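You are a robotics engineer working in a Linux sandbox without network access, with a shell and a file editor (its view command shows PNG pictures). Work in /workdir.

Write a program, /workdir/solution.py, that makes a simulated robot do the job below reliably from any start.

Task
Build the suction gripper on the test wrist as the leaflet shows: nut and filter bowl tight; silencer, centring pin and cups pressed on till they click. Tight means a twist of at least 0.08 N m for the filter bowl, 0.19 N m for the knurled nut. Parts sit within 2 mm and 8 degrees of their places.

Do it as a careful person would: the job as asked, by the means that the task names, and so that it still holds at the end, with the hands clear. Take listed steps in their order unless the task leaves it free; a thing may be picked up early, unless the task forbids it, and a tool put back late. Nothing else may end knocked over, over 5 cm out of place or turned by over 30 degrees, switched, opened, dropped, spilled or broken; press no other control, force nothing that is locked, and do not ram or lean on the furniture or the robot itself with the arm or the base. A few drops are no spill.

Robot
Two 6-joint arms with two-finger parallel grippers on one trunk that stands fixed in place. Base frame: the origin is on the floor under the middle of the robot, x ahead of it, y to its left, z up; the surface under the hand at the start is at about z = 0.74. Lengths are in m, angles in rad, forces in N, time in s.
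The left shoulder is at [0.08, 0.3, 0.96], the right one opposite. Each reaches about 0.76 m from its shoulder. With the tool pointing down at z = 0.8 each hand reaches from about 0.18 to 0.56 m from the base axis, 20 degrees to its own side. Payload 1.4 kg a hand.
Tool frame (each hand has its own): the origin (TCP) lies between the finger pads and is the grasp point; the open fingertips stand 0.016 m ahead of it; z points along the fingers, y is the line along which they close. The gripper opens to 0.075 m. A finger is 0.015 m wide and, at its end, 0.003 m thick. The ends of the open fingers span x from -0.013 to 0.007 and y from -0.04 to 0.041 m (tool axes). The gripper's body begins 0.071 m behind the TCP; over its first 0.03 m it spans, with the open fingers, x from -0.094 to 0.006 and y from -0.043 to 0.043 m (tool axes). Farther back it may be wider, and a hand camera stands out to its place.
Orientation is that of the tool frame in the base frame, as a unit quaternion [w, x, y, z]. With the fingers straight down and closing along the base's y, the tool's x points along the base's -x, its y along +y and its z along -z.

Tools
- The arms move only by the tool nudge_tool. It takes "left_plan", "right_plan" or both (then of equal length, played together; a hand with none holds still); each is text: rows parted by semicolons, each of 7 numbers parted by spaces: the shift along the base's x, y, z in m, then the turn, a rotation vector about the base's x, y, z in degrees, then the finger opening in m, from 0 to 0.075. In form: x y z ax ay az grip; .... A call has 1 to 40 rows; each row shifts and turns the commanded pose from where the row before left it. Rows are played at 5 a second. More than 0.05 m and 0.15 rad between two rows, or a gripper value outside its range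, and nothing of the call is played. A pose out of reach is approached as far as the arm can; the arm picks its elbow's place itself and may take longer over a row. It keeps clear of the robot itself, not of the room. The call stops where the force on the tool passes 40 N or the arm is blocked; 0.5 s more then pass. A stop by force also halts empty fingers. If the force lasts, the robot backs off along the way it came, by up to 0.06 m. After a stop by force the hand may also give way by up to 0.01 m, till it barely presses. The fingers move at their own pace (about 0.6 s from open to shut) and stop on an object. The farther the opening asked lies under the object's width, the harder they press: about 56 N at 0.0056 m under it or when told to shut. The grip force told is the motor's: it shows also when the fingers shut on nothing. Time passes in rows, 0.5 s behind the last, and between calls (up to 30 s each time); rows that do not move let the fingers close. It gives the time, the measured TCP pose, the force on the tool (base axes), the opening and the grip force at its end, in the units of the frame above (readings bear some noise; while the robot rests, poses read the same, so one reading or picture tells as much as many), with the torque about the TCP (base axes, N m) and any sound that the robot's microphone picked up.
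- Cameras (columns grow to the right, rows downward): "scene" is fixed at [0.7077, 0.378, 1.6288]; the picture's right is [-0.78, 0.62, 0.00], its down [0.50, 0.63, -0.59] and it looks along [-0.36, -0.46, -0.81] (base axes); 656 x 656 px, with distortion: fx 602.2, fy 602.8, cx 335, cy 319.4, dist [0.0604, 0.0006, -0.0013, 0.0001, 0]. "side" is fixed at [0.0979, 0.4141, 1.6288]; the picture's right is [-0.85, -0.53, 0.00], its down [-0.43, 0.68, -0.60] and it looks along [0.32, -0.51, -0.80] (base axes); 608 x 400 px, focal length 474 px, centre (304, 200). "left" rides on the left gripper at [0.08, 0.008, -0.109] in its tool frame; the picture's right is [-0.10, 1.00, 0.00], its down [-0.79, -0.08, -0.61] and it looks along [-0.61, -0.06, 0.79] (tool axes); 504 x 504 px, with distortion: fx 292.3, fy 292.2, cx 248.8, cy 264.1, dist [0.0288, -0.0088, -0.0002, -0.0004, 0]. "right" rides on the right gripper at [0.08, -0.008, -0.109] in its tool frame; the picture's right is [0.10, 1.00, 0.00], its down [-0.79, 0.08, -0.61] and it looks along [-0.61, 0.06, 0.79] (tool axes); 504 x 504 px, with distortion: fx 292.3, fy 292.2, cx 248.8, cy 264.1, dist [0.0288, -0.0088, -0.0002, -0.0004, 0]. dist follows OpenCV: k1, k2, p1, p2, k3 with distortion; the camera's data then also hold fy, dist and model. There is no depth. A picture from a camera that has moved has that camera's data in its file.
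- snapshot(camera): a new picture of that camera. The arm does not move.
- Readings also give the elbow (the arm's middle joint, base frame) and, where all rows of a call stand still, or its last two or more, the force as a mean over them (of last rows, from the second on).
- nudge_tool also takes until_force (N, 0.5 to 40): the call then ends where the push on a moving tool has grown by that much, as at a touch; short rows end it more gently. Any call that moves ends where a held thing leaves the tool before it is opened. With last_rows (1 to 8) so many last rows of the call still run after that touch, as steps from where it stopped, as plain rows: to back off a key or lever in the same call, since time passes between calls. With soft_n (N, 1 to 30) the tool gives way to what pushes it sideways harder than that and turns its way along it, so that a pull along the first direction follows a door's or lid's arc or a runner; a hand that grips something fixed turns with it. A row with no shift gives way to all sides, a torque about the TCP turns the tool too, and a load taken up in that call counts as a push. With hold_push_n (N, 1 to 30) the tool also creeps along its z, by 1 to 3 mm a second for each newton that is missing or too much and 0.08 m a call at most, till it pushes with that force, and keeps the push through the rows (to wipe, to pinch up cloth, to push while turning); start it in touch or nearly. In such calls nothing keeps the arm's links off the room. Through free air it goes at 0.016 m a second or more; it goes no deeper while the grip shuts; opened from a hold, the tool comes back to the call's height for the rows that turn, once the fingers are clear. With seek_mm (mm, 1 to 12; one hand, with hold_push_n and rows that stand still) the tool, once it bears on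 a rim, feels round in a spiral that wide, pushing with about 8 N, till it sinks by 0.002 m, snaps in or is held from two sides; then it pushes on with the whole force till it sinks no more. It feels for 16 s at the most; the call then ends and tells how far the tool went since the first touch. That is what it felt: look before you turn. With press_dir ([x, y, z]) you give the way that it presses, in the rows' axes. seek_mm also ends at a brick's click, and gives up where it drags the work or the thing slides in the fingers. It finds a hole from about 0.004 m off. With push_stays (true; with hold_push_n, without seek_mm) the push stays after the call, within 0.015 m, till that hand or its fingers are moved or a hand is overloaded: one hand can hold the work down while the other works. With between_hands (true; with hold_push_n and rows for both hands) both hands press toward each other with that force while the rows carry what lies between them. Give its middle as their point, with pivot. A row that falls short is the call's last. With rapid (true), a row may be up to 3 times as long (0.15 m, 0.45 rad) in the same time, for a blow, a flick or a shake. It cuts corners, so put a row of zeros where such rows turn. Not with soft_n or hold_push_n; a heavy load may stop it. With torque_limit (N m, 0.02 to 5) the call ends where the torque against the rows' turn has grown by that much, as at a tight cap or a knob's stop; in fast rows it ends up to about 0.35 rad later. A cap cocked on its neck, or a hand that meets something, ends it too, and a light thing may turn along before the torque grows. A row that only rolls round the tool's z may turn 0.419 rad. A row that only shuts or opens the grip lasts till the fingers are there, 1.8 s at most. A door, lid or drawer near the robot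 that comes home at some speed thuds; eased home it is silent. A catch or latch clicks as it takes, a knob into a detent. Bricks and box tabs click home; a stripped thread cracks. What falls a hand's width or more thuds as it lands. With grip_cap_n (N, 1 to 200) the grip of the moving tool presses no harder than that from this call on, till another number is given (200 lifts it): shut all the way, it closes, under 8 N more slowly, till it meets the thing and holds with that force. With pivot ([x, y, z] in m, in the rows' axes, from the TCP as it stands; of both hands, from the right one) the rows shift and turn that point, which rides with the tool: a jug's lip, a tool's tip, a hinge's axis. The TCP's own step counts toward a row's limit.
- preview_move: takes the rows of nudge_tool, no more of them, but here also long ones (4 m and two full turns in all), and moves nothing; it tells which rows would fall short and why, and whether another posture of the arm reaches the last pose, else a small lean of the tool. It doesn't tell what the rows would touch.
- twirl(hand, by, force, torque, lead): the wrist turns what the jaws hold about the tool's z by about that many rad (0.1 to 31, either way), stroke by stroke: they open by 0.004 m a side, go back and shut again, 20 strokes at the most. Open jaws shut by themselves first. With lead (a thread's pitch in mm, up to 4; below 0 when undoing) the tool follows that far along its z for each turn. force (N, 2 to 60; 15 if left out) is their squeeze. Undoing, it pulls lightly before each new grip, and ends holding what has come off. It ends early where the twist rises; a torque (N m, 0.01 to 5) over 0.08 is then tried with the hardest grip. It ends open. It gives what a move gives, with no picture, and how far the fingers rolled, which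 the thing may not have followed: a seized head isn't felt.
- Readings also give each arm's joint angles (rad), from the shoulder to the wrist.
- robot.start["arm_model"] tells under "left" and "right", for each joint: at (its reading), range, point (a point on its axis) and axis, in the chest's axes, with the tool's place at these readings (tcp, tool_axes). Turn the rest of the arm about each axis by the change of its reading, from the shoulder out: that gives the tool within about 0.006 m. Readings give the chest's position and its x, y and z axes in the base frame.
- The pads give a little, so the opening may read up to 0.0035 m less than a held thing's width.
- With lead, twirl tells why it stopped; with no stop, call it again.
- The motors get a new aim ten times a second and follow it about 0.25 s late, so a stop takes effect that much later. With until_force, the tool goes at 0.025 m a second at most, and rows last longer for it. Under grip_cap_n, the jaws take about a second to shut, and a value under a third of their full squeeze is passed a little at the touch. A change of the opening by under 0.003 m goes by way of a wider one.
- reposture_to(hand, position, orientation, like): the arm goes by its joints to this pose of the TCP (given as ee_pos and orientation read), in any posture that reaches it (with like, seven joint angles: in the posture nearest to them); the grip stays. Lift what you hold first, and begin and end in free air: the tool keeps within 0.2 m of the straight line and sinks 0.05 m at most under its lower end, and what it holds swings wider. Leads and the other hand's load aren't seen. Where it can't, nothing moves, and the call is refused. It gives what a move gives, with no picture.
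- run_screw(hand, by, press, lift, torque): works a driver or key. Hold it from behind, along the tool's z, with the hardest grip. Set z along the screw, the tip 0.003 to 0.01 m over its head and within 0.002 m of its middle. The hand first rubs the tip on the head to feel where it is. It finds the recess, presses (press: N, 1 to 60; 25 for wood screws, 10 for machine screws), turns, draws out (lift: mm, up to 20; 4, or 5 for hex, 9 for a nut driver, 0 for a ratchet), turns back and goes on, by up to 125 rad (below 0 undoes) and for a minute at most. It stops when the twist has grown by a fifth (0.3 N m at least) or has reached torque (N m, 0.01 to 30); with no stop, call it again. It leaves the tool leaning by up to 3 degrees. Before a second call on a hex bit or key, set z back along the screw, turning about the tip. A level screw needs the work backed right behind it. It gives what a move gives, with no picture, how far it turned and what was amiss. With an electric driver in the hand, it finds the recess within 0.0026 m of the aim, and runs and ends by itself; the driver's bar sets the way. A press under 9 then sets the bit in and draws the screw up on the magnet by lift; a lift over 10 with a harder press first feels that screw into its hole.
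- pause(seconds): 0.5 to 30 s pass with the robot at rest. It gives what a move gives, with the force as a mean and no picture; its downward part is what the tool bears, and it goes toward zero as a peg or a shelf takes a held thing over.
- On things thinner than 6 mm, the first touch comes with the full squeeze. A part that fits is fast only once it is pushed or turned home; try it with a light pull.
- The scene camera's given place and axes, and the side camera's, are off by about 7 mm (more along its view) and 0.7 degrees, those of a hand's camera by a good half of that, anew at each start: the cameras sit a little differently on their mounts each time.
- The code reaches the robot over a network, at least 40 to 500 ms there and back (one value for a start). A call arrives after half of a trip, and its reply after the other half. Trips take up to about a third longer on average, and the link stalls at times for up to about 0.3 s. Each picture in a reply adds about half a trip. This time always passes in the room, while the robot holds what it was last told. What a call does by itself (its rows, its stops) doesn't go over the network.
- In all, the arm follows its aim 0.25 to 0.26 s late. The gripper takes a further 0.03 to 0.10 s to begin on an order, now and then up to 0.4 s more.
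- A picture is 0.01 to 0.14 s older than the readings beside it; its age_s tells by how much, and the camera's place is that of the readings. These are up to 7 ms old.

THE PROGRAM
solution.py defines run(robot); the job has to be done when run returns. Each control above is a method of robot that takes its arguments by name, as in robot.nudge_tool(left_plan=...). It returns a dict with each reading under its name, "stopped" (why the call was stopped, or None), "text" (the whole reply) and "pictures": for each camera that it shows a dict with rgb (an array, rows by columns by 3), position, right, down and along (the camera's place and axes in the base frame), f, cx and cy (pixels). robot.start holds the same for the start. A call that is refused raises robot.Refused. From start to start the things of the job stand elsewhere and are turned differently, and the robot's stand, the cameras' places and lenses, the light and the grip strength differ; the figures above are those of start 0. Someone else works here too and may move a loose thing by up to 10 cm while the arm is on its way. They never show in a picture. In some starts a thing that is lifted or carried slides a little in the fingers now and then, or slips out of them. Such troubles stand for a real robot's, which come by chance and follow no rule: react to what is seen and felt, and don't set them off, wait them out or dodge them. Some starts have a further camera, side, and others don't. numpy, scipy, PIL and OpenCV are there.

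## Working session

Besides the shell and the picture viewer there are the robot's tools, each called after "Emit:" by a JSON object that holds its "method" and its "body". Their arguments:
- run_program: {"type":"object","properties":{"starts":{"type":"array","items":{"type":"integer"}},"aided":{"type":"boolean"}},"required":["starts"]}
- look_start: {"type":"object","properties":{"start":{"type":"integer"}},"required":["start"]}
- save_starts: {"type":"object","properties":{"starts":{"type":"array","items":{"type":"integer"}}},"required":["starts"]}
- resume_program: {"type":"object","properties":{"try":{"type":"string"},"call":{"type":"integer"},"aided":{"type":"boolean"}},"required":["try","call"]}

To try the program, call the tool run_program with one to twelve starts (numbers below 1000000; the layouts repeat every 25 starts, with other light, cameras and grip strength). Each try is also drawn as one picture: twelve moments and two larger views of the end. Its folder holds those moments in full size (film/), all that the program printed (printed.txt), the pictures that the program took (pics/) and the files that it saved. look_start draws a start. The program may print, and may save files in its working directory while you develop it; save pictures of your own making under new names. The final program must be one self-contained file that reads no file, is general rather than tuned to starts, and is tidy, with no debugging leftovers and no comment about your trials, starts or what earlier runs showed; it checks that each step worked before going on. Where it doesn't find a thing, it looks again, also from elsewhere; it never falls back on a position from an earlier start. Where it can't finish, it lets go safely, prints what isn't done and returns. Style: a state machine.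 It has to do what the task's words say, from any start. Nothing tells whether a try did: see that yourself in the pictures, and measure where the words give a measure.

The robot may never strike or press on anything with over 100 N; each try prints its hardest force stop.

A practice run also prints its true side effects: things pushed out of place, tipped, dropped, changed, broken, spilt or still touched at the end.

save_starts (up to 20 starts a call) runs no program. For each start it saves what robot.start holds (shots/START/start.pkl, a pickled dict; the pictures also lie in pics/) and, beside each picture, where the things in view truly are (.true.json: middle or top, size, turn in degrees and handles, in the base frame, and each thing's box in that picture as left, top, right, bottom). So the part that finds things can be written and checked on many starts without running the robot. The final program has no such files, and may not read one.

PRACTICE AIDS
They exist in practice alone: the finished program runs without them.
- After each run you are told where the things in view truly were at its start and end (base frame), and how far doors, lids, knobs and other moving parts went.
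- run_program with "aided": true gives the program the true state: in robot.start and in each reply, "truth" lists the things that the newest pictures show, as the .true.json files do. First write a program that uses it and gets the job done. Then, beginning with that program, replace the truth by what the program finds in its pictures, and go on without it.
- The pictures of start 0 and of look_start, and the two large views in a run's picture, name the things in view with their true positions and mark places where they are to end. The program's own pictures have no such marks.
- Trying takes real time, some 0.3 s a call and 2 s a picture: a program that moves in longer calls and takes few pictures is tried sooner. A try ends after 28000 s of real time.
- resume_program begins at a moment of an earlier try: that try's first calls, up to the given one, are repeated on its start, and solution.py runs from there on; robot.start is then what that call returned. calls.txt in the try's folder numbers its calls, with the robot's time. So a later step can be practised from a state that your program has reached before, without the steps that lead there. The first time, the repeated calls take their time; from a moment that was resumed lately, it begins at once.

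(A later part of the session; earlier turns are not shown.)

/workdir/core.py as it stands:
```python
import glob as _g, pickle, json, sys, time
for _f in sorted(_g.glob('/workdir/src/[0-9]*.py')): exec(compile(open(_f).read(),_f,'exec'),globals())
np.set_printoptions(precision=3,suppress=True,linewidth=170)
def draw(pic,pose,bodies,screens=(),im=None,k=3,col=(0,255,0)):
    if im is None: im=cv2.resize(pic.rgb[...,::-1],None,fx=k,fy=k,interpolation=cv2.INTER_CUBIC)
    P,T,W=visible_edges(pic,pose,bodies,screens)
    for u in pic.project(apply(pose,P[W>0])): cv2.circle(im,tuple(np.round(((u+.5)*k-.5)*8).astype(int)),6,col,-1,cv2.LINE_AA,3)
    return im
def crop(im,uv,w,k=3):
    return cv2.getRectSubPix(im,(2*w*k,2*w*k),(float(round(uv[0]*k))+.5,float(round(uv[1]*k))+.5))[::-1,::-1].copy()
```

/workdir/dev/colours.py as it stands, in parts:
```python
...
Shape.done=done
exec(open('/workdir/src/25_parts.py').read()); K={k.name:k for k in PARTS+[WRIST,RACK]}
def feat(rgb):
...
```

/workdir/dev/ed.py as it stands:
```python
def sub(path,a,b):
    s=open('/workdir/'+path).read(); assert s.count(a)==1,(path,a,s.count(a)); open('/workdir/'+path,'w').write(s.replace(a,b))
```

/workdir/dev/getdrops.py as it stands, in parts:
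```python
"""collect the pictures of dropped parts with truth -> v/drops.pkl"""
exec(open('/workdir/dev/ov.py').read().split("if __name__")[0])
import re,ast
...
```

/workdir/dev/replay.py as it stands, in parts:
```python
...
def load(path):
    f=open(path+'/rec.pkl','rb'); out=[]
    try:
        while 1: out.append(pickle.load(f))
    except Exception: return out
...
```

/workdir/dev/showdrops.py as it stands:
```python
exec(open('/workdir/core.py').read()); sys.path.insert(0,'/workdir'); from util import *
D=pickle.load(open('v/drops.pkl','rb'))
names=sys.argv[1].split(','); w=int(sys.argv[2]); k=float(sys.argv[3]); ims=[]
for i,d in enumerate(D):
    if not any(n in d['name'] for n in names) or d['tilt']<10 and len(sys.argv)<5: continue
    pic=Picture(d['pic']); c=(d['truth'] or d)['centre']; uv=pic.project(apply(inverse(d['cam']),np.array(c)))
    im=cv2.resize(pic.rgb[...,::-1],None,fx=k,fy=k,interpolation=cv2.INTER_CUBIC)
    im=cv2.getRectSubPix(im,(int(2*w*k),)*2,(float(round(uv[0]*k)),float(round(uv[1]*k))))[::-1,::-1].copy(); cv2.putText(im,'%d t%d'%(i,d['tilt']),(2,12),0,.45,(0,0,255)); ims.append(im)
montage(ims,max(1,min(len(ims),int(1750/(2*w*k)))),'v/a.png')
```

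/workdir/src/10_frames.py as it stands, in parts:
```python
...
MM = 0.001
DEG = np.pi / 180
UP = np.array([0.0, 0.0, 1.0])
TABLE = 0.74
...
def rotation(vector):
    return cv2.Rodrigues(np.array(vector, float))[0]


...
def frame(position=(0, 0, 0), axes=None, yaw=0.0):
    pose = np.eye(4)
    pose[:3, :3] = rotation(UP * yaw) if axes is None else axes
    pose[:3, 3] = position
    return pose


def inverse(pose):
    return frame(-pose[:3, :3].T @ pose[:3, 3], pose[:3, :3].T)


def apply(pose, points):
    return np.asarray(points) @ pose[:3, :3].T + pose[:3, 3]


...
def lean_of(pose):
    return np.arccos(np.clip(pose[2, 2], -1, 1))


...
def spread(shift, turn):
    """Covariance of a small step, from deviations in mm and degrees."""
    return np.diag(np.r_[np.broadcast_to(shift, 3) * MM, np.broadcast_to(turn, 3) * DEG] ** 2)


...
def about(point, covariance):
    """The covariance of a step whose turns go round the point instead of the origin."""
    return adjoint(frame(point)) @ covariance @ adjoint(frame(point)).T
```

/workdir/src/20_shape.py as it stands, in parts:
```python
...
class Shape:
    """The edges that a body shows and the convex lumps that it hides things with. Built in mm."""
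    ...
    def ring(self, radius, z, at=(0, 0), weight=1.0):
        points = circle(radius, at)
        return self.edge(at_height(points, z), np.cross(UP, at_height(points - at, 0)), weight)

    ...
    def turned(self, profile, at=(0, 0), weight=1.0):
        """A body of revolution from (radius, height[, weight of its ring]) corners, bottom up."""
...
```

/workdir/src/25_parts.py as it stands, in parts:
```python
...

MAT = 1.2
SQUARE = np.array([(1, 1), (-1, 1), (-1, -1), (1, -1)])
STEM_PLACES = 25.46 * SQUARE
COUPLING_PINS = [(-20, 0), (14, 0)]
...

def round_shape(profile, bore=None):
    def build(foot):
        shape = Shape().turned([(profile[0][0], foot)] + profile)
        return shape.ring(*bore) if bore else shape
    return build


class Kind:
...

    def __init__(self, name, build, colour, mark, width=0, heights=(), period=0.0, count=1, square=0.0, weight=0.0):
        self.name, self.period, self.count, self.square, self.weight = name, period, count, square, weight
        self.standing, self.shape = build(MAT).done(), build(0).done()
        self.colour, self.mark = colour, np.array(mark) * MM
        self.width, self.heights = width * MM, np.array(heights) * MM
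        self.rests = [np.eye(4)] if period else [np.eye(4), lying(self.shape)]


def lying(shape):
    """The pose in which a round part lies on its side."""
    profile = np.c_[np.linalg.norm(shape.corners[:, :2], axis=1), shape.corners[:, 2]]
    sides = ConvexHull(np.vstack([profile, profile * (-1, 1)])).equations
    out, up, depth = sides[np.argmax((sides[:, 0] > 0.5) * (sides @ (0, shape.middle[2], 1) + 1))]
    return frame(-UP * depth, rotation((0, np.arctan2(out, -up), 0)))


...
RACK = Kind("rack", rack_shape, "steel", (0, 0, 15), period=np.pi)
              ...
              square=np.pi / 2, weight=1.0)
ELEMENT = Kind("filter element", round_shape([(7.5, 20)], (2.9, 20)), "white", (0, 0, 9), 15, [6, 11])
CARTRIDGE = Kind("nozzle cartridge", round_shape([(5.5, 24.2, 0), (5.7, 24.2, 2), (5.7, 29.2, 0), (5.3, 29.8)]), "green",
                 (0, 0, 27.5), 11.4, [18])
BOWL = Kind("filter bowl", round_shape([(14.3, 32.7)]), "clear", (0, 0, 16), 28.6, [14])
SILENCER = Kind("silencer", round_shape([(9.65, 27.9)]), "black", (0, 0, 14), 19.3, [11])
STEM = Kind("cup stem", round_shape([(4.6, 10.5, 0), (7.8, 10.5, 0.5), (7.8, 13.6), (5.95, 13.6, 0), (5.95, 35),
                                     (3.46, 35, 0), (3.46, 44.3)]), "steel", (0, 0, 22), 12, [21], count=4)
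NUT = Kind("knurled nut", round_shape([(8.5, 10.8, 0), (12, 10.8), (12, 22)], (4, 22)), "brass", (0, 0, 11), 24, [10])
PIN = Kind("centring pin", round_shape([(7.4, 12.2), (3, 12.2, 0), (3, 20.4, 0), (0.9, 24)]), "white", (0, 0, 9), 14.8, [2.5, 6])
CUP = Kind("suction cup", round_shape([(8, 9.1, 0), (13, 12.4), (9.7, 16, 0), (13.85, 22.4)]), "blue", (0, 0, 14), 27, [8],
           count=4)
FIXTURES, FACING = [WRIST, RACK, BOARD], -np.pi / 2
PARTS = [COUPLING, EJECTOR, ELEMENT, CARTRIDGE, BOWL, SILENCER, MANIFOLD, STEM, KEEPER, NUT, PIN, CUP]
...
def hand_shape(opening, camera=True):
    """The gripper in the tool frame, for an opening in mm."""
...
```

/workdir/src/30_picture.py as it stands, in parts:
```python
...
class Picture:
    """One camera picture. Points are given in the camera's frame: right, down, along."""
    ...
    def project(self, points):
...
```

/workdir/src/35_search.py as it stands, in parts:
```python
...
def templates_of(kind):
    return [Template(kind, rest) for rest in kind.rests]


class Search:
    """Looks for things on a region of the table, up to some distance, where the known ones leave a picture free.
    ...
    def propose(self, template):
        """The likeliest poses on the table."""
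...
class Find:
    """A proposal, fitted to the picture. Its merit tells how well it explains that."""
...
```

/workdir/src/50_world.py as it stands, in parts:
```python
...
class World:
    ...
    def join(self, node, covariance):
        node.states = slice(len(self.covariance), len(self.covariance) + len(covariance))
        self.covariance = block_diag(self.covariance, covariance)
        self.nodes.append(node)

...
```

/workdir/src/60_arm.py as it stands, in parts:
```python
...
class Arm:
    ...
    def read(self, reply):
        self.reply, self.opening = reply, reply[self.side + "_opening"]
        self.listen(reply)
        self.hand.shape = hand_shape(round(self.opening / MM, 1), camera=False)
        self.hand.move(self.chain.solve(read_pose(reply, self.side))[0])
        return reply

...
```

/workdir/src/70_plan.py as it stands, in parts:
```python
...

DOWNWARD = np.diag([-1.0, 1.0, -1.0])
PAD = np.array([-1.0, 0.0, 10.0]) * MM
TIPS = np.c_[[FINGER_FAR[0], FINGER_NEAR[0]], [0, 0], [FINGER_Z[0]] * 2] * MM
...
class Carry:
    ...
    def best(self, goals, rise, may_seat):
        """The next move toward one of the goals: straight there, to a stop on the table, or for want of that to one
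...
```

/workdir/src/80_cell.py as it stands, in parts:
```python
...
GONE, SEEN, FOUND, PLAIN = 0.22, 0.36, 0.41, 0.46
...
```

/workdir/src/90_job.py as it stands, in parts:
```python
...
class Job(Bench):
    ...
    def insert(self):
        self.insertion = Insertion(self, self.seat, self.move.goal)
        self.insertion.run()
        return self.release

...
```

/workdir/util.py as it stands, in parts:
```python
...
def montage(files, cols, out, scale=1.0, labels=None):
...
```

View /workdir/v/a.png

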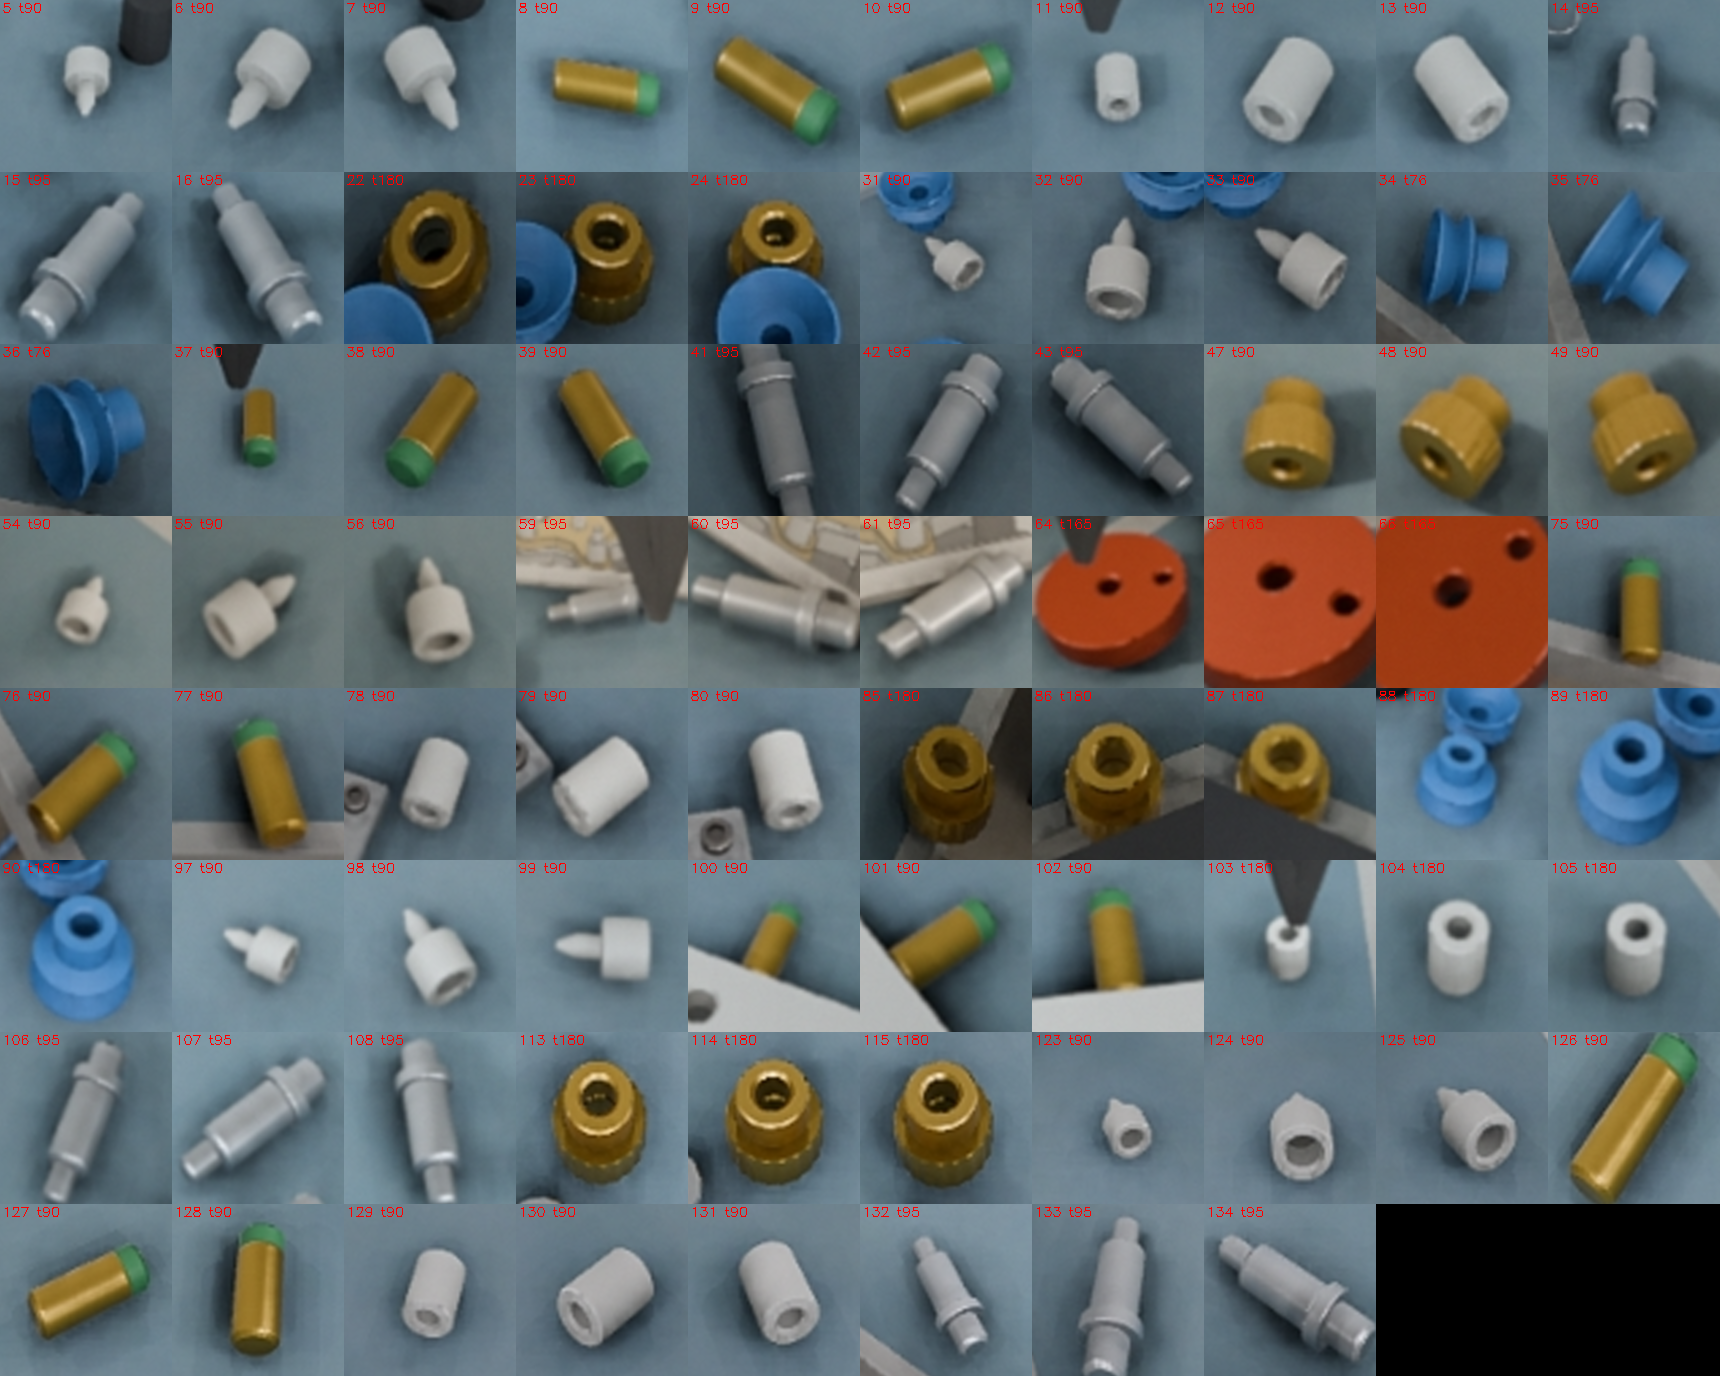

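```bash
cd /workdir
awk '$1>=150 && $1<=163' runs/025_start60/log.txt | cut -c1-210; echo; awk '$1>=286' runs/025_start58/log.txt | cut -c1-200; echo; grep -E "forget|# new" runs/025_start61/log.txt | awk '$1>60' | cut -c1-120
```

```text
150 282.7   look  wris:+0.58/438/1 9/9 
150 282.7 ===== DROP cup h 82 ('moved 0 tilt 0', [0.364, -0.348, 0.751], [0.74, 0.762], 107.0)
151 287.0     follow travel_to 12 r lag [6, 10, 12, -9, 9, 11] F [-10.8, 2.3, -0.2] T [-0.06, -0.01, -0.04] op 24.8/0  
152 287.0   look cart:+0.52/120/1 wris:+0.60/107/0 5/6 leaf:-0.83/129/0 true [0.604, -0.377, 0.755] [0.74, 0.77] yaw 71.0 tilt 0 err [-1.9 -0.6  0.1]
153 290.3     follow take 5 r lag [6, 19, 29, -28, -11, 5] F [0.5, 0.5, 2.7] T [0.05, 0.06, -0.03] op 24.8/0  
154 290.3   look cart:+0.65/118/0 wris:+0.58/110/4 5/5 true [0.604, -0.377, 0.755] [0.74, 0.77] yaw 71.0 tilt 0 err [-1.3 -0.7  0.1]
155 293.6     follow take 8 r lag [-3, 25, 21, -20, -6, -12] F [0.2, -0.1, 2.3] T [0.02, 0.08, 0.02] op 24.8/0  
156 295.3     inch trim 5 r lag [-3, 23, 7, -15, 9, -6] F [-1.4, -0.5, 2.1] T [-0.03, 0.06, 0.04] op 24.8/0  
157 297.0     inch trim 5 r lag [-3, 24, -24, 9, 8, 12] F [-5.4, 0.5, 0.1] T [-0.05, -0.05, -0.07] op 24.8/0  
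158 298.8     inch trim 5 r lag [-3, 25, -18, 9, 9, 9] F [-9.6, 0.9, 0.8] T [-0.03, -0.05, -0.05] op 24.8/0  
159 298.8   look cart:+0.65/118/0 wris:+0.53/113/0 5/5 true [0.604, -0.377, 0.755] [0.74, 0.77] yaw 71.0 tilt 0 err [-1.3 -0.7  0.1]
160 301.4     inch trim 5 r lag [-3, 23, 14, 7, -10, -14] F [-1.9, 0.7, 1.3] T [-0.01, -0.1, 0.01] op 24.8/0  
161 303.2     inch trim 5 r lag [-2, 22, -14, 1, -5, -6] F [-8.1, 1.0, 0.8] T [0.03, -0.03, 0.02] op 24.8/0  
161 303.2 ===== TROUBLE the hand doesn't get down to the nozzle cartridge
162 304.5     relax recover 3 r lag [0, 2, 4, -9, 1, -4] F [4.7, -1.4, 0.2] T [0.03, 0.07, 0.02] op 24.8/0  
163 306.6     follow lift 7 r lag [-4, -36, -10, 5, -8, -10] F [-0.2, 0.9, -2.0] T [0.01, -0.06, 0.05] op 24.8/0  

286 645.7   look body:+0.59/459/0  3/3 true [0.467, 0.1, 0.762] [0.74, 0.784] yaw -53.0 tilt 0 err [ 1.5 -0.3 -0.5]
287 649.2     follow take 6 l lag [-7, 24, 9, -9, -8, 8] F [0.1, 0.3, 2.1] T [0.03, 0.04, -0.04] op 49.7/0  
288 649.2   look body:+0.56/458/1  3/3 true [0.467, 0.1, 0.762] [0.74, 0.784] yaw -53.0 tilt 0 err [ 1.5 -0.3 -0.5]
289 652.2     relax grip 3 l lag [0, 8, -3, -2, 3, -1] F [-2.1, 0.5, 0.3] T [0.0, 0.06, -0.01] op 49.7/0  
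290 653.5     set_grip relax 1 l lag [0, 7, -3, -3, 3, -1] F [-1.9, 0.1, 1.0] T [0.17, 0.04, -0.02] op 35.9/57  
291 656.0     follow lift 7 l lag [-5, -23, -19, 11, -2, -7] F [-1.4, 0.5, -2.1] T [-0.02, 0.02, 0.03] op 26.5/0  
294 659.9     follow travel_to 3 l lag [-1, 0, 0, 0, 0, -1] F [-0.4, -0.4, 0.5] T [-0.06, 0.01, 0.03] op 0.1/44  
294 659.9 ===== TROUBLE stopped in row 1 (left hand): the held thing left the tool; the commanded pose is now the measured one
295 661.5     relax recover 3 l lag [0, 9, -2, 1, 2, 2] F [-2.4, 1.7, -0.2] T [0.02, -0.01, -0.01] op 0.1/44  
295 661.5 # forget body [0.472, 0.099, 0.773] True
296 663.9     follow lift 7 l lag [-7, -29, -22, 19, -9, -11] F [-0.3, 0.6, -3.0] T [-0.01, -0.06, 0.03] op 0.1/44  

61 134.0 # new pin [0.631, -0.345, 0.74] tilt 0 merit 0.48
82 174.5 # forget stem [0.465, 0.055, 0.74] True
82 174.5 # forget stem [0.591, -0.022, 0.74] True
82 174.5 # forget sile [0.529, 0.0, 0.74] True
167 335.5 # new nut [0.572, -0.041, 0.74] tilt 0 merit 0.73
240 482.3 # new elem [0.439, 0.077, 0.74] tilt 0 merit 0.45
257 515.6 # new plat [0.454, 0.146, 0.74] tilt 0 merit 0.61
257 515.6 # new cup [0.355, 0.041, 0.74] tilt 0 merit 0.53
```

```bash
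cd /workdir && cat dev/ed.py && cat > /tmp/e1.py <<'EOF'
import sys; sys.path.insert(0,'/workdir/dev'); from ed import sub
p='/workdir/src/25_parts.py'
sub(p,'''def round_shape(profile, bore=None):
    def build(foot):
        shape = Shape().turned([(profile[0][0], foot)] + profile)
        return shape.ring(*bore) if bore else shape
    return build
''','''def round_shape(profile, top_bore=0.0, mouth=0.0):
    def build(foot):
        shape = Shape().turned([(profile[0][0], foot)] + profile)
        for radius, z in ((top_bore, profile[-1][1]), (mouth * (not foot), 0)):
            if radius:
                shape.ring(radius, z)
        return shape
    return build
''')
sub(p,'''    def __init__(self, name, build, colour, mark, width=0, heights=(), period=0.0, count=1, square=0.0, weight=0.0):''',
'''    def __init__(self, name, build, colour, mark, width=0, heights=(), period=0.0, count=1, square=0.0, weight=0.0,
                 inverted=None):''')
sub(p,'''        self.rests = [np.eye(4)] if period else [np.eye(4), lying(self.shape)]
''','''        self.flip, self.inverted = frame(UP * self.shape.height, DOWNWARD), inverted and inverted * MM
        self.rests = [np.eye(4)] if period else [np.eye(4), lying(self.shape)] + [self.flip] * bool(inverted)
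''')
sub(p,'MAT = 1.2\n','MAT = 1.2\nDOWNWARD = np.diag([-1.0, 1.0, -1.0])\n')
sub('/workdir/src/70_plan.py','DOWNWARD = np.diag([-1.0, 1.0, -1.0])\n','')
sub(p,'round_shape([(7.5, 20)], (2.9, 20))','round_shape([(7.5, 20)], 2.9, 2.9)')
sub(p,'round_shape([(14.3, 32.7)]), "clear", (0, 0, 16), 28.6, [14])','round_shape([(14.3, 32.7)], mouth=12), "clear", (0, 0, 16), 28.6, [14], inverted=8)')
sub(p,'round_shape([(9.65, 27.9)]), "black", (0, 0, 14), 19.3, [11])','round_shape([(9.65, 27.9)], mouth=6.3), "black", (0, 0, 14), 19.3, [11], inverted=6)')
sub(p,'(12, 22)], (4, 22)), "brass", (0, 0, 11), 24, [10])','(12, 22)], 4, 4), "brass", (0, 0, 11), 24, [10], inverted=2)')
sub(p,'(0.9, 24)]), "white"','(0.9, 24)], mouth=4.3), "white"')
sub(p,'''(13.85, 22.4)]), "blue", (0, 0, 14), 27, [8],
           count=4)''','''(13.85, 22.4)], mouth=3.5), "blue", (0, 0, 14), 27, [8],
           count=4, inverted=2)''')
EOF
python /tmp/e1.py && cat > dev/dropbench.py <<'EOF'
exec(open('/workdir/core.py').read()); sys.path.insert(0,'/workdir'); from util import *
K={k.name:k for k in PARTS+FIXTURES}
D=pickle.load(open('v/drops.pkl','rb'))
def search_of(d):
    pic=Picture(d['pic']); v=inverse(d['cam']); c=np.array((d['truth'] or d)['centre'])
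    scr=[((K[n].standing if K[n] is RACK or p[2,2]>.99 else K[n].shape),v@p) for n,p,_ in d['things'] if not(n==d['name'] and np.linalg.norm(p[:2,3]-c[:2])<.02)]+[(hand_shape(round(d['op']/MM,1),False),v@d['hand'])]
    return Search(pic,v@frame(UP*TABLE),about(np.r_[c[:2],0],spread(1.5,.3)),scr,lambda x,y:np.hypot(x-c[0],y-c[1])<.06,.4),c
if __name__=='__main__':
  out={}
  for i,d in enumerate(D):
    if K[d['name']].period or (len(sys.argv)>1 and not any(n in d['name'] for n in sys.argv[1].split(','))): continue
    S,c=search_of(d); row=[]; best=None; t0=time.time()
    for t in templates_of(K[d['name']]):
        F=[Find(S,t,p) for p in S.propose(t)]
        F=[(f.merit,np.linalg.norm(apply(f.pose,t.shape.middle*UP)[:2]-c[:2])/MM,f) for f in F]
        F=[f for f in F if f[1]<25]
        f=max(F,key=lambda f:f[0],default=None); row.append('%.2f/%2d'%f[:2] if f else '   -   ')
        if f and (not best or f[0]>best[0]): best=f
    other=[(Find(S,t,p),t) for k in PARTS if not k.period and k.name!=d['name'] for t in templates_of(k) for p in S.propose(t)]
    other=[(f.merit,f.kind.name[-4:],int(lean_of(t.rest)/DEG)) for f,t in other if np.linalg.norm(apply(f.pose,t.shape.middle*UP)[:2]-c[:2])<.025]
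    print(i,d['name'][-4:],d['tilt'],'|',' '.join(row),'|','%.2f %s %d'%max(other) if other else '', '' if best and best[0]>FOUND and abs(lean_of(best[2].pose)/DEG-d['tilt'])<25 and (not other or max(other)[0]<best[0]) else '<<<<')
    if best: out[i]=best[2].fitted
  pickle.dump(out,open('v/dropfits.pkl','wb'))
EOF
export OMP_NUM_THREADS=1 OPENBLAS_NUM_THREADS=1; time python dev/dropbench.py > /tmp/db.txt; paste -d'\t' <(head -60 /tmp/db.txt) <(tail -n +61 /tmp/db.txt) | expand -t 60
```

```text
def sub(path,a,b):
    s=open('/workdir/'+path).read(); assert s.count(a)==1,(path,a,s.count(a)); open('/workdir/'+path,'w').write(s.replace(a,b))Traceback (most recent call last):
  File "/tmp/e1.py", line 3, in <module>
    sub(p,'''def round_shape(profile, bore=None):
    ~~~^^^^^^^^^^^^^^^^^^^^^^^^^^^^^^^^^^^^^^^^^^
        def build(foot):
        ^^^^^^^^^^^^^^^^
    ...<10 lines>...
        return build
        ^^^^^^^^^^^^
    ''')
    ^^^^
  File "/workdir/dev/ed.py", line 2, in sub
    s=open('/workdir/'+path).read(); assert s.count(a)==1,(path,a,s.count(a)); open('/workdir/'+path,'w').write(s.replace(a,b))
      ~~~~^^^^^^^^^^^^^^^^^^
FileNotFoundError: [Errno 2] No such file or directory: '/workdir//workdir/src/25_parts.py'
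python3.13: can't open file '/workdir/dev/dropbench.py': [Errno 2] No such file or directory

real	0m0.047s
user	0m0.038s
sys	0m0.008s
```

```bash
cd /workdir && sed -i "s#'/workdir/src/#'src/#g" /tmp/e1.py && python /tmp/e1.py; cat > dev/dropbench.py <<'EOF'
exec(open('/workdir/core.py').read()); sys.path.insert(0,'/workdir'); from util import *
K={k.name:k for k in PARTS+FIXTURES}
D=pickle.load(open('v/drops.pkl','rb'))
def search_of(d):
    pic=Picture(d['pic']); v=inverse(d['cam']); c=np.array((d['truth'] or d)['centre'])
    scr=[((K[n].standing if K[n] is RACK or p[2,2]>.99 else K[n].shape),v@p) for n,p,_ in d['things'] if not(n==d['name'] and np.linalg.norm(p[:2,3]-c[:2])<.02)]+[(hand_shape(round(d['op']/MM,1),False),v@d['hand'])]
    return Search(pic,v@frame(UP*TABLE),about(np.r_[c[:2],0],spread(1.5,.3)),scr,lambda x,y:np.hypot(x-c[0],y-c[1])<.06,.4),c
if __name__=='__main__':
  out={}
  for i,d in enumerate(D):
    if K[d['name']].period or (len(sys.argv)>1 and not any(n in d['name'] for n in sys.argv[1].split(','))): continue
    S,c=search_of(d); row=[]; best=None; t0=time.time()
    for t in templates_of(K[d['name']]):
        F=[Find(S,t,p) for p in S.propose(t)]
        F=[(f.merit,np.linalg.norm(apply(f.pose,t.shape.middle*UP)[:2]-c[:2])/MM,f) for f in F]
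        F=[f for f in F if f[1]<25]
        f=max(F,key=lambda f:f[0],default=None); row.append('%.2f/%2d'%f[:2] if f else '   -   ')
        if f and (not best or f[0]>best[0]): best=f
    other=[(Find(S,t,p),t) for k in PARTS if not k.period and k.name!=d['name'] for t in templates_of(k) for p in S.propose(t)]
    other=[(f.merit,f.kind.name[-4:],int(lean_of(t.rest)/DEG)) for f,t in other if np.linalg.norm(apply(f.pose,t.shape.middle*UP)[:2]-c[:2])<.025]
    print(i,d['name'][-4:],d['tilt'],'|',' '.join(row),'|','%.2f %s %d'%max(other) if other else '', '' if best and best[0]>FOUND and abs(lean_of(best[2].pose)/DEG-d['tilt'])<25 and (not other or max(other)[0]<best[0]) else '<<<<')
    if best: out[i]=best[2].fitted
  if len(sys.argv)==1: pickle.dump(out,open('v/dropfits.pkl','wb'))
EOF
export OMP_NUM_THREADS=1 OPENBLAS_NUM_THREADS=1; time python dev/dropbench.py > /tmp/db.txt; sort -k2,2 -s /tmp/db.txt > /tmp/db2.txt; paste -d'\t' <(head -58 /tmp/db2.txt) <(tail -n +59 /tmp/db2.txt) | expand -t 62
```

```text
17  cup 0 | 0.59/ 0 0.42/ 7 0.41/14 | 0.25 ncer 90            122 bowl 90 |    -    0.34/ 3    -    | 0.22  pin 118 <<<<
34  cup 76 | 0.26/ 1 0.65/ 1 0.29/11 | 0.35 bowl 90           8 idge 90 |    -    0.69/ 1 | 0.45 ncer 90 
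35  cup 76 | 0.24/10 0.54/ 0 0.27/ 9 | 0.32 bowl 90           9 idge 90 |    -    0.57/ 1 | 0.36  nut 72 
36  cup 76 | 0.32/ 9 0.76/ 1 0.30/ 6 | 0.29 ncer 90           10 idge 90 |    -    0.55/ 0 | 0.26  nut 72 
57  cup 0 | 0.55/ 1 0.59/ 5 0.38/ 6 | 0.25 stem 94 <<<<       37 idge 90 |    -    0.63/ 0 | 0.34 ncer 0 
62  cup 0 | 0.60/ 2 0.52/ 5 0.34/ 6 | 0.29 ncer 90            38 idge 90 | 0.22/23 0.64/ 1 | 0.35 ncer 90 
70  cup 0 | 0.56/ 2 0.43/12 0.38/ 5 | 0.20 bowl 90            39 idge 90 |    -    0.49/ 0 | 0.35  nut 72 
88  cup 180 | 0.35/ 8 0.53/ 2 0.66/ 1 | 0.22 stem 94          75 idge 90 | 0.32/ 2 0.60/ 3 | 0.42 ncer 90 
89  cup 180 | 0.32/ 6 0.34/ 1 0.65/ 0 | 0.30 stem 94          76 idge 90 |    -    0.51/ 3 | 0.41  nut 72 
90  cup 180 | 0.37/ 8 0.41/ 0 0.64/ 1 | 0.15 bowl 90          77 idge 90 | 0.21/ 6 0.59/ 3 | 0.37 ment 90 
116  cup 0 | 0.58/ 0 0.44/13 0.35/ 7 | 0.23 bowl 90           100 idge 90 | 0.24/ 7 0.64/ 1 | 0.31  pin 118 
0  nut 0 | 0.70/ 1 0.34/ 5 0.34/ 5 | 0.21 ncer 180            101 idge 90 |    -    0.58/ 1 | 0.33  nut 72 
22  nut 180 |    -    0.17/ 6 0.14/ 5 | 0.13 stem 0 <<<<      102 idge 90 | 0.30/ 5 0.58/ 1 | 0.42  nut 72 
23  nut 180 | 0.38/ 5 0.30/ 2 0.50/ 1 | 0.66  cup 0 <<<<      126 idge 90 |    -    0.54/ 0 | 0.31  nut 72 
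24  nut 180 | 0.27/ 3 0.36/ 0 0.51/ 0 | 0.54  cup 0 <<<<      127 idge 90 |    -    0.60/ 0 | 0.26  nut 72 
47  nut 90 | 0.27/ 4 0.42/ 1 0.31/ 1 | 0.27 ncer 90           128 idge 90 | 0.33/ 2 0.44/ 5 | 0.40 ncer 90 
48  nut 90 | 0.20/ 3 0.37/ 1 0.20/ 1 | 0.25 ncer 90 <<<<      11 ment 90 | 0.48/ 3 0.74/ 0 | 0.45  pin 118 
49  nut 90 | 0.23/ 4 0.38/ 2 0.23/ 3 | 0.24 stem 94 <<<<      12 ment 90 | 0.25/ 4 0.61/ 0 | 0.35  pin 118 
69  nut 0 | 0.66/ 2 0.43/ 7 0.36/10 |                         13 ment 90 | 0.18/ 5 0.56/ 0 | 0.37  pin 118 
85  nut 180 |    -       -       -    | 0.23 stem 0 <<<<      40 ment 0 | 0.83/ 2 0.35/ 7 | 0.49  pin 118 
86  nut 180 | 0.33/ 5 0.32/ 1 0.50/ 1 | 0.30 ment 90          58 ment 0 | 0.75/ 1 0.53/ 2 | 0.42  pin 118 
87  nut 180 | 0.27/ 3 0.26/ 0 0.33/ 0 | 0.29 stem 94 <<<<     78 ment 90 | 0.27/ 4 0.58/ 2 | 0.37  pin 118 
113  nut 180 | 0.48/ 3 0.32/ 2 0.59/ 0 | 0.23 stem 94         79 ment 90 | 0.21/ 8 0.61/ 2 | 0.38  pin 118 
114  nut 180 | 0.43/ 4 0.36/ 0 0.60/ 0 | 0.22 bowl 90         80 ment 90 | 0.29/ 3 0.62/ 3 | 0.40  pin 118 
115  nut 180 | 0.48/ 4 0.46/ 0 0.56/ 0 | 0.31 ncer 0          103 ment 180 | 0.73/ 1 0.36/ 5 | 0.49  pin 0 <<<<
5  pin 90 | 0.44/ 7 0.49/ 9 | 0.50 ment 0 <<<<                104 ment 180 | 0.81/ 1 0.34/ 1 | 0.49  pin 0 <<<<
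6  pin 90 | 0.22/ 6 0.51/ 1 | 0.28 ment 0                     105 ment 180 | 0.82/ 1 0.43/ 1 | 0.45  pin 118 <<<<
7  pin 90 | 0.21/ 6 0.47/ 1 | 0.31 ment 90                    129 ment 90 | 0.30/ 3 0.72/ 1 | 0.42  pin 118 
31  pin 90 | 0.31/ 6 0.50/ 3 | 0.36 stem 0 <<<<               130 ment 90 | 0.21/ 8 0.70/ 1 | 0.35  pin 118 
32  pin 90 | 0.34/ 5 0.41/ 2 | 0.41 ment 90 <<<<              131 ment 90 | 0.30/ 4 0.73/ 1 | 0.45  pin 118 
33  pin 90 | 0.33/ 5 0.32/ 9 | 0.31 ment 90 <<<<              1 ncer 0 | 0.83/ 1 0.45/ 1 0.58/ 0 | 0.25 stem 0 
54  pin 90 | 0.38/ 5 0.48/ 1 | 0.32 ment 90 <<<<              25 ncer 90 | 0.27/ 3 0.53/ 0 0.26/ 3 | 0.27 stem 94 
55  pin 90 | 0.29/ 5 0.34/ 8 | 0.44 ment 90 <<<<              26 ncer 90 | 0.30/ 4 0.48/ 0 0.26/ 3 | 0.20 stem 94 
56  pin 90 | 0.34/ 5 0.40/ 2 | 0.31 ment 90 <<<<              27 ncer 90 | 0.18/ 7 0.49/ 0 0.18/14 | 0.26 stem 94 
74  pin 0 | 0.67/ 3 0.40/ 5 | 0.54 ment 0                     50 ncer 0 | 0.74/ 1 0.43/ 1 0.52/ 0 | 0.22 stem 0 
97  pin 90 | 0.32/ 6 0.23/ 6 | 0.45 ment 90 <<<<              91 ncer 90 | 0.42/ 4 0.46/ 0 0.40/ 4 | 0.24 stem 0 
98  pin 90 | 0.26/ 7 0.34/ 3 | 0.35 ment 90 <<<<              92 ncer 90 | 0.30/ 4 0.67/ 0 0.23/ 4 | 0.26 stem 94 
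99  pin 90 | 0.26/ 8 0.27/ 9 | 0.54 ment 90 <<<<              93 ncer 90 | 0.28/ 6 0.70/ 0 0.25/ 6 | 0.28 stem 94 
123  pin 90 | 0.34/ 6 0.55/ 3 | 0.47 ment 90 <<<<             117 ncer 180 | 0.86/ 0 0.45/ 1 0.76/ 0 | 0.32 bowl 0 <<<<
124  pin 90 | 0.32/ 7 0.59/ 3 | 0.42 ment 90                  118 ncer 180 | 0.73/ 0 0.25/ 9 0.66/ 0 | 0.32 stem 0 <<<<
125  pin 90 | 0.29/ 4 0.57/ 2 | 0.36 stem 94                  119 ncer 180 | 0.69/ 0 0.36/12 0.64/ 0 | 0.32  cup 68 <<<<
2 bowl 90 | 0.29/ 1 0.58/ 0 0.25/ 1 | 0.30 ment 90            14 stem 95 | 0.25/12 0.54/ 0 | 0.46 ment 90 
3 bowl 90 |    -    0.56/ 1    -    | 0.22  pin 118           15 stem 95 | 0.19/16 0.48/ 0 | 0.31  pin 0 
4 bowl 90 |    -    0.54/ 0    -    | 0.24  pin 118           16 stem 95 | 0.22/12 0.52/ 1 | 0.37  pin 118 
28 bowl 90 |    -       -       -    | 0.26 ment 90 <<<<      41 stem 95 | 0.28/18 0.57/ 1 | 0.38 ncer 90 
29 bowl 90 |    -    0.56/ 1    -    | 0.42 ment 90           42 stem 95 | 0.23/ 8 0.28/ 2 | 0.39  pin 118 <<<<
30 bowl 90 |    -    0.56/ 1    -    | 0.41 ment 90           43 stem 95 |    -    0.37/ 1 | 0.34  pin 118 <<<<
51 bowl 90 | 0.37/ 3 0.49/ 1 0.33/ 2 | 0.27 ment 90           59 stem 95 |    -    0.31/ 8 |  <<<<
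52 bowl 90 | 0.21/ 4 0.43/ 1 0.18/ 4 | 0.23 ment 90           60 stem 95 |    -    0.21/ 9 |  <<<<
53 bowl 90 |    -    0.58/ 2    -    | 0.25  pin 118          61 stem 95 |    -    0.38/ 3 | 0.22  pin 118 <<<<
71 bowl 90 |    -       -       -    |  <<<<                  106 stem 95 | 0.27/ 8 0.31/ 0 | 0.38 ncer 90 <<<<
72 bowl 90 | 0.31/ 5 0.58/ 3 0.26/ 4 | 0.25 ment 90           107 stem 95 |    -    0.48/ 1 | 0.40 ment 90 
73 bowl 90 |    -    0.65/ 3    -    | 0.22  pin 118          108 stem 95 | 0.29/ 8 0.41/ 1 | 0.39 ment 90 
94 bowl 90 |    -    0.63/ 1    -    | 0.28  pin 118          132 stem 95 | 0.28/ 5 0.59/ 1 | 0.39 ment 0 
95 bowl 90 | 0.20/ 5 0.52/ 1    -    | 0.28  pin 118          133 stem 95 | 0.27/20 0.50/ 1 | 0.34 ment 90 
96 bowl 90 | 0.18/10 0.66/ 1 0.15/10 | 0.64 ment 90           134 stem 95 |    -    0.52/ 1 | 0.43 ment 90 
120 bowl 90 | 0.21/ 4 0.61/ 1    -    |                       
121 bowl 90 | 0.33/ 3 0.66/ 1 0.26/ 3 | 0.30 ment 90          
real	2m48.463s
user	2m43.825s
sys	0m1.244s
```

```bash
cd /workdir && cat > /tmp/e2.py <<'EOF'
import sys; sys.path.insert(0,'/workdir/dev'); from ed import sub
p='src/25_parts.py'
sub(p,'''def lying(shape):
    """The pose in which a round part lies on its side."""
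    profile = np.c_[np.linalg.norm(shape.corners[:, :2], axis=1), shape.corners[:, 2]]
    sides = ConvexHull(np.vstack([profile, profile * (-1, 1)])).equations
    out, up, depth = sides[np.argmax((sides[:, 0] > 0.5) * (sides @ (0, shape.middle[2], 1) + 1))]
    return frame(-UP * depth, rotation((0, np.arctan2(out, -up), 0)))
''','''def lying(shape, lean):
    """The pose in which a round part lies on its side."""
    axes = rotation((0, lean, 0))
    return frame(-UP * (shape.corners @ axes[2]).min(), axes)
''')
sub(p,"inverted=None):","lean=90, inverted=None):")
sub(p,"lying(self.shape)]","lying(self.shape, lean * DEG)]")
sub(p,'12, [21], count=4)','12, [21], count=4, lean=95)')
sub(p,'count=4, inverted=2)','count=4, lean=76, inverted=2)')
EOF
python /tmp/e2.py; export OMP_NUM_THREADS=1 OPENBLAS_NUM_THREADS=1; sed -i 's/  if len(sys.argv)==1: pickle.dump(out/  pickle.dump({**pickle.load(open("v\/dropfits.pkl","rb")),**out}/' dev/dropbench.py; python dev/dropbench.py pin,nut,suction > /tmp/db.txt; sort -k2,2 -s /tmp/db.txt > /tmp/db2.txt; paste -d'\t' <(head -21 /tmp/db2.txt) <(tail -n +22 /tmp/db2.txt) | expand -t 62
cat > dev/showfits.py <<'EOF'
exec(open('/workdir/core.py').read()); sys.path.insert(0,'/workdir'); from util import *
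K={k.name:k for k in PARTS+FIXTURES}
D=pickle.load(open('v/drops.pkl','rb')); F=pickle.load(open('v/dropfits.pkl','rb')); w=int(sys.argv[2]); k=float(sys.argv[3]); ims=[]
for i in map(int,sys.argv[1].split(',')):
    d=D[i]; pic=Picture(d['pic']); sh=K[d['name']].shape; uv=pic.project(apply(F[i],sh.middle))
    im=cv2.resize(pic.rgb[...,::-1],None,fx=k,fy=k,interpolation=cv2.INTER_CUBIC); draw(pic,F[i],[(sh,np.eye(4))],[],im,k,(0,0,255))
    im=cv2.getRectSubPix(im,(int(2*w*k),)*2,(float(round(uv[0]*k)),float(round(uv[1]*k))))[::-1,::-1].copy(); cv2.putText(im,'%d t%d'%(i,d['tilt']),(2,12),0,.45,(0,0,255)); ims.append(im)
montage(ims,max(1,min(len(ims),int(1750/(2*w*k)))),'v/a.png')
EOF
python dev/showfits.py 42,43,106,108,15,133,48,49,114,86,33,55,98,99,124,35,89,118,93,52 32 5.4
```

```text
17  cup 0 | 0.59/ 0 0.41/19 0.41/14 | 0.26 ncer 90            87  nut 180 | 0.27/ 3 0.23/ 9 0.33/ 0 | 0.28 stem 95 <<<<
34  cup 76 | 0.26/ 1 0.64/ 1 0.29/11 | 0.35  pin 90           113  nut 180 | 0.48/ 3 0.27/ 0 0.59/ 0 | 0.24 stem 95 
35  cup 76 | 0.24/10 0.67/ 1 0.27/ 9 | 0.32 bowl 90           114  nut 180 | 0.43/ 4 0.29/ 2 0.60/ 0 | 0.22 bowl 90 
36  cup 76 | 0.32/ 9 0.76/ 1 0.30/ 6 | 0.33 ncer 90           115  nut 180 | 0.48/ 4 0.28/ 4 0.56/ 0 | 0.31 ncer 0 
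57  cup 0 | 0.55/ 1 0.59/ 5 0.38/ 6 | 0.25 stem 95 <<<<       5  pin 90 | 0.44/ 7 0.61/ 0 | 0.50 ment 0 
62  cup 0 | 0.60/ 2 0.29/15 0.34/ 6 | 0.29 ncer 90            6  pin 90 | 0.22/ 6 0.56/ 0 | 0.28 ment 0 
70  cup 0 | 0.56/ 2 0.30/ 8 0.38/ 5 |                         7  pin 90 | 0.21/ 6 0.59/ 0 | 0.29 ment 90 
88  cup 180 | 0.35/ 8 0.43/ 1 0.66/ 1 | 0.24 stem 95          31  pin 90 | 0.31/ 6 0.61/ 1 | 0.36 stem 0 
89  cup 180 | 0.32/ 6 0.38/ 0 0.65/ 0 | 0.30 stem 95          32  pin 90 | 0.34/ 5 0.53/ 0 | 0.41 ment 90 
90  cup 180 | 0.37/ 8 0.37/ 1 0.64/ 1 | 0.15 bowl 90          33  pin 90 | 0.33/ 5 0.59/ 1 | 0.31 ment 90 
116  cup 0 | 0.58/ 0 0.36/ 9 0.35/ 7 | 0.23 bowl 90           54  pin 90 | 0.38/ 5 0.52/ 0 | 0.35 ment 90 
0  nut 0 | 0.70/ 1 0.41/ 6 0.34/ 5 | 0.21 ncer 180            55  pin 90 | 0.29/ 5 0.56/ 0 | 0.42 ment 90 
22  nut 180 |    -    0.20/11 0.14/ 5 | 0.13 stem 0 <<<<      56  pin 90 | 0.34/ 5 0.31/ 2 | 0.43 ment 90 <<<<
23  nut 180 | 0.38/ 5 0.27/ 3 0.50/ 1 | 0.66  cup 0 <<<<      74  pin 0 | 0.67/ 3 0.31/ 8 | 0.54 ment 0 
24  nut 180 | 0.27/ 3 0.26/ 4 0.51/ 0 | 0.54  cup 0 <<<<      97  pin 90 | 0.32/ 6 0.61/ 0 | 0.46 ment 90 
47  nut 90 | 0.27/ 4 0.52/ 1 0.31/ 1 | 0.27 ncer 90           98  pin 90 | 0.26/ 7 0.52/ 0 | 0.35 ment 90 
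48  nut 90 | 0.20/ 3 0.57/ 0 0.20/ 1 | 0.25 ncer 90           99  pin 90 | 0.26/ 8 0.68/ 0 | 0.54 ment 90 
49  nut 90 | 0.23/ 4 0.55/ 1 0.23/ 3 | 0.23 stem 95           123  pin 90 | 0.34/ 6 0.64/ 1 | 0.45 ment 90 
69  nut 0 | 0.66/ 2 0.50/ 2 0.36/10 |                         124  pin 90 | 0.32/ 7 0.62/ 2 | 0.43 ment 90 
85  nut 180 |    -       -       -    | 0.23 stem 0 <<<<      125  pin 90 | 0.29/ 4 0.62/ 2 | 0.36 stem 95 
86  nut 180 | 0.33/ 5 0.32/ 1 0.50/ 1 | 0.35  pin 90          
```

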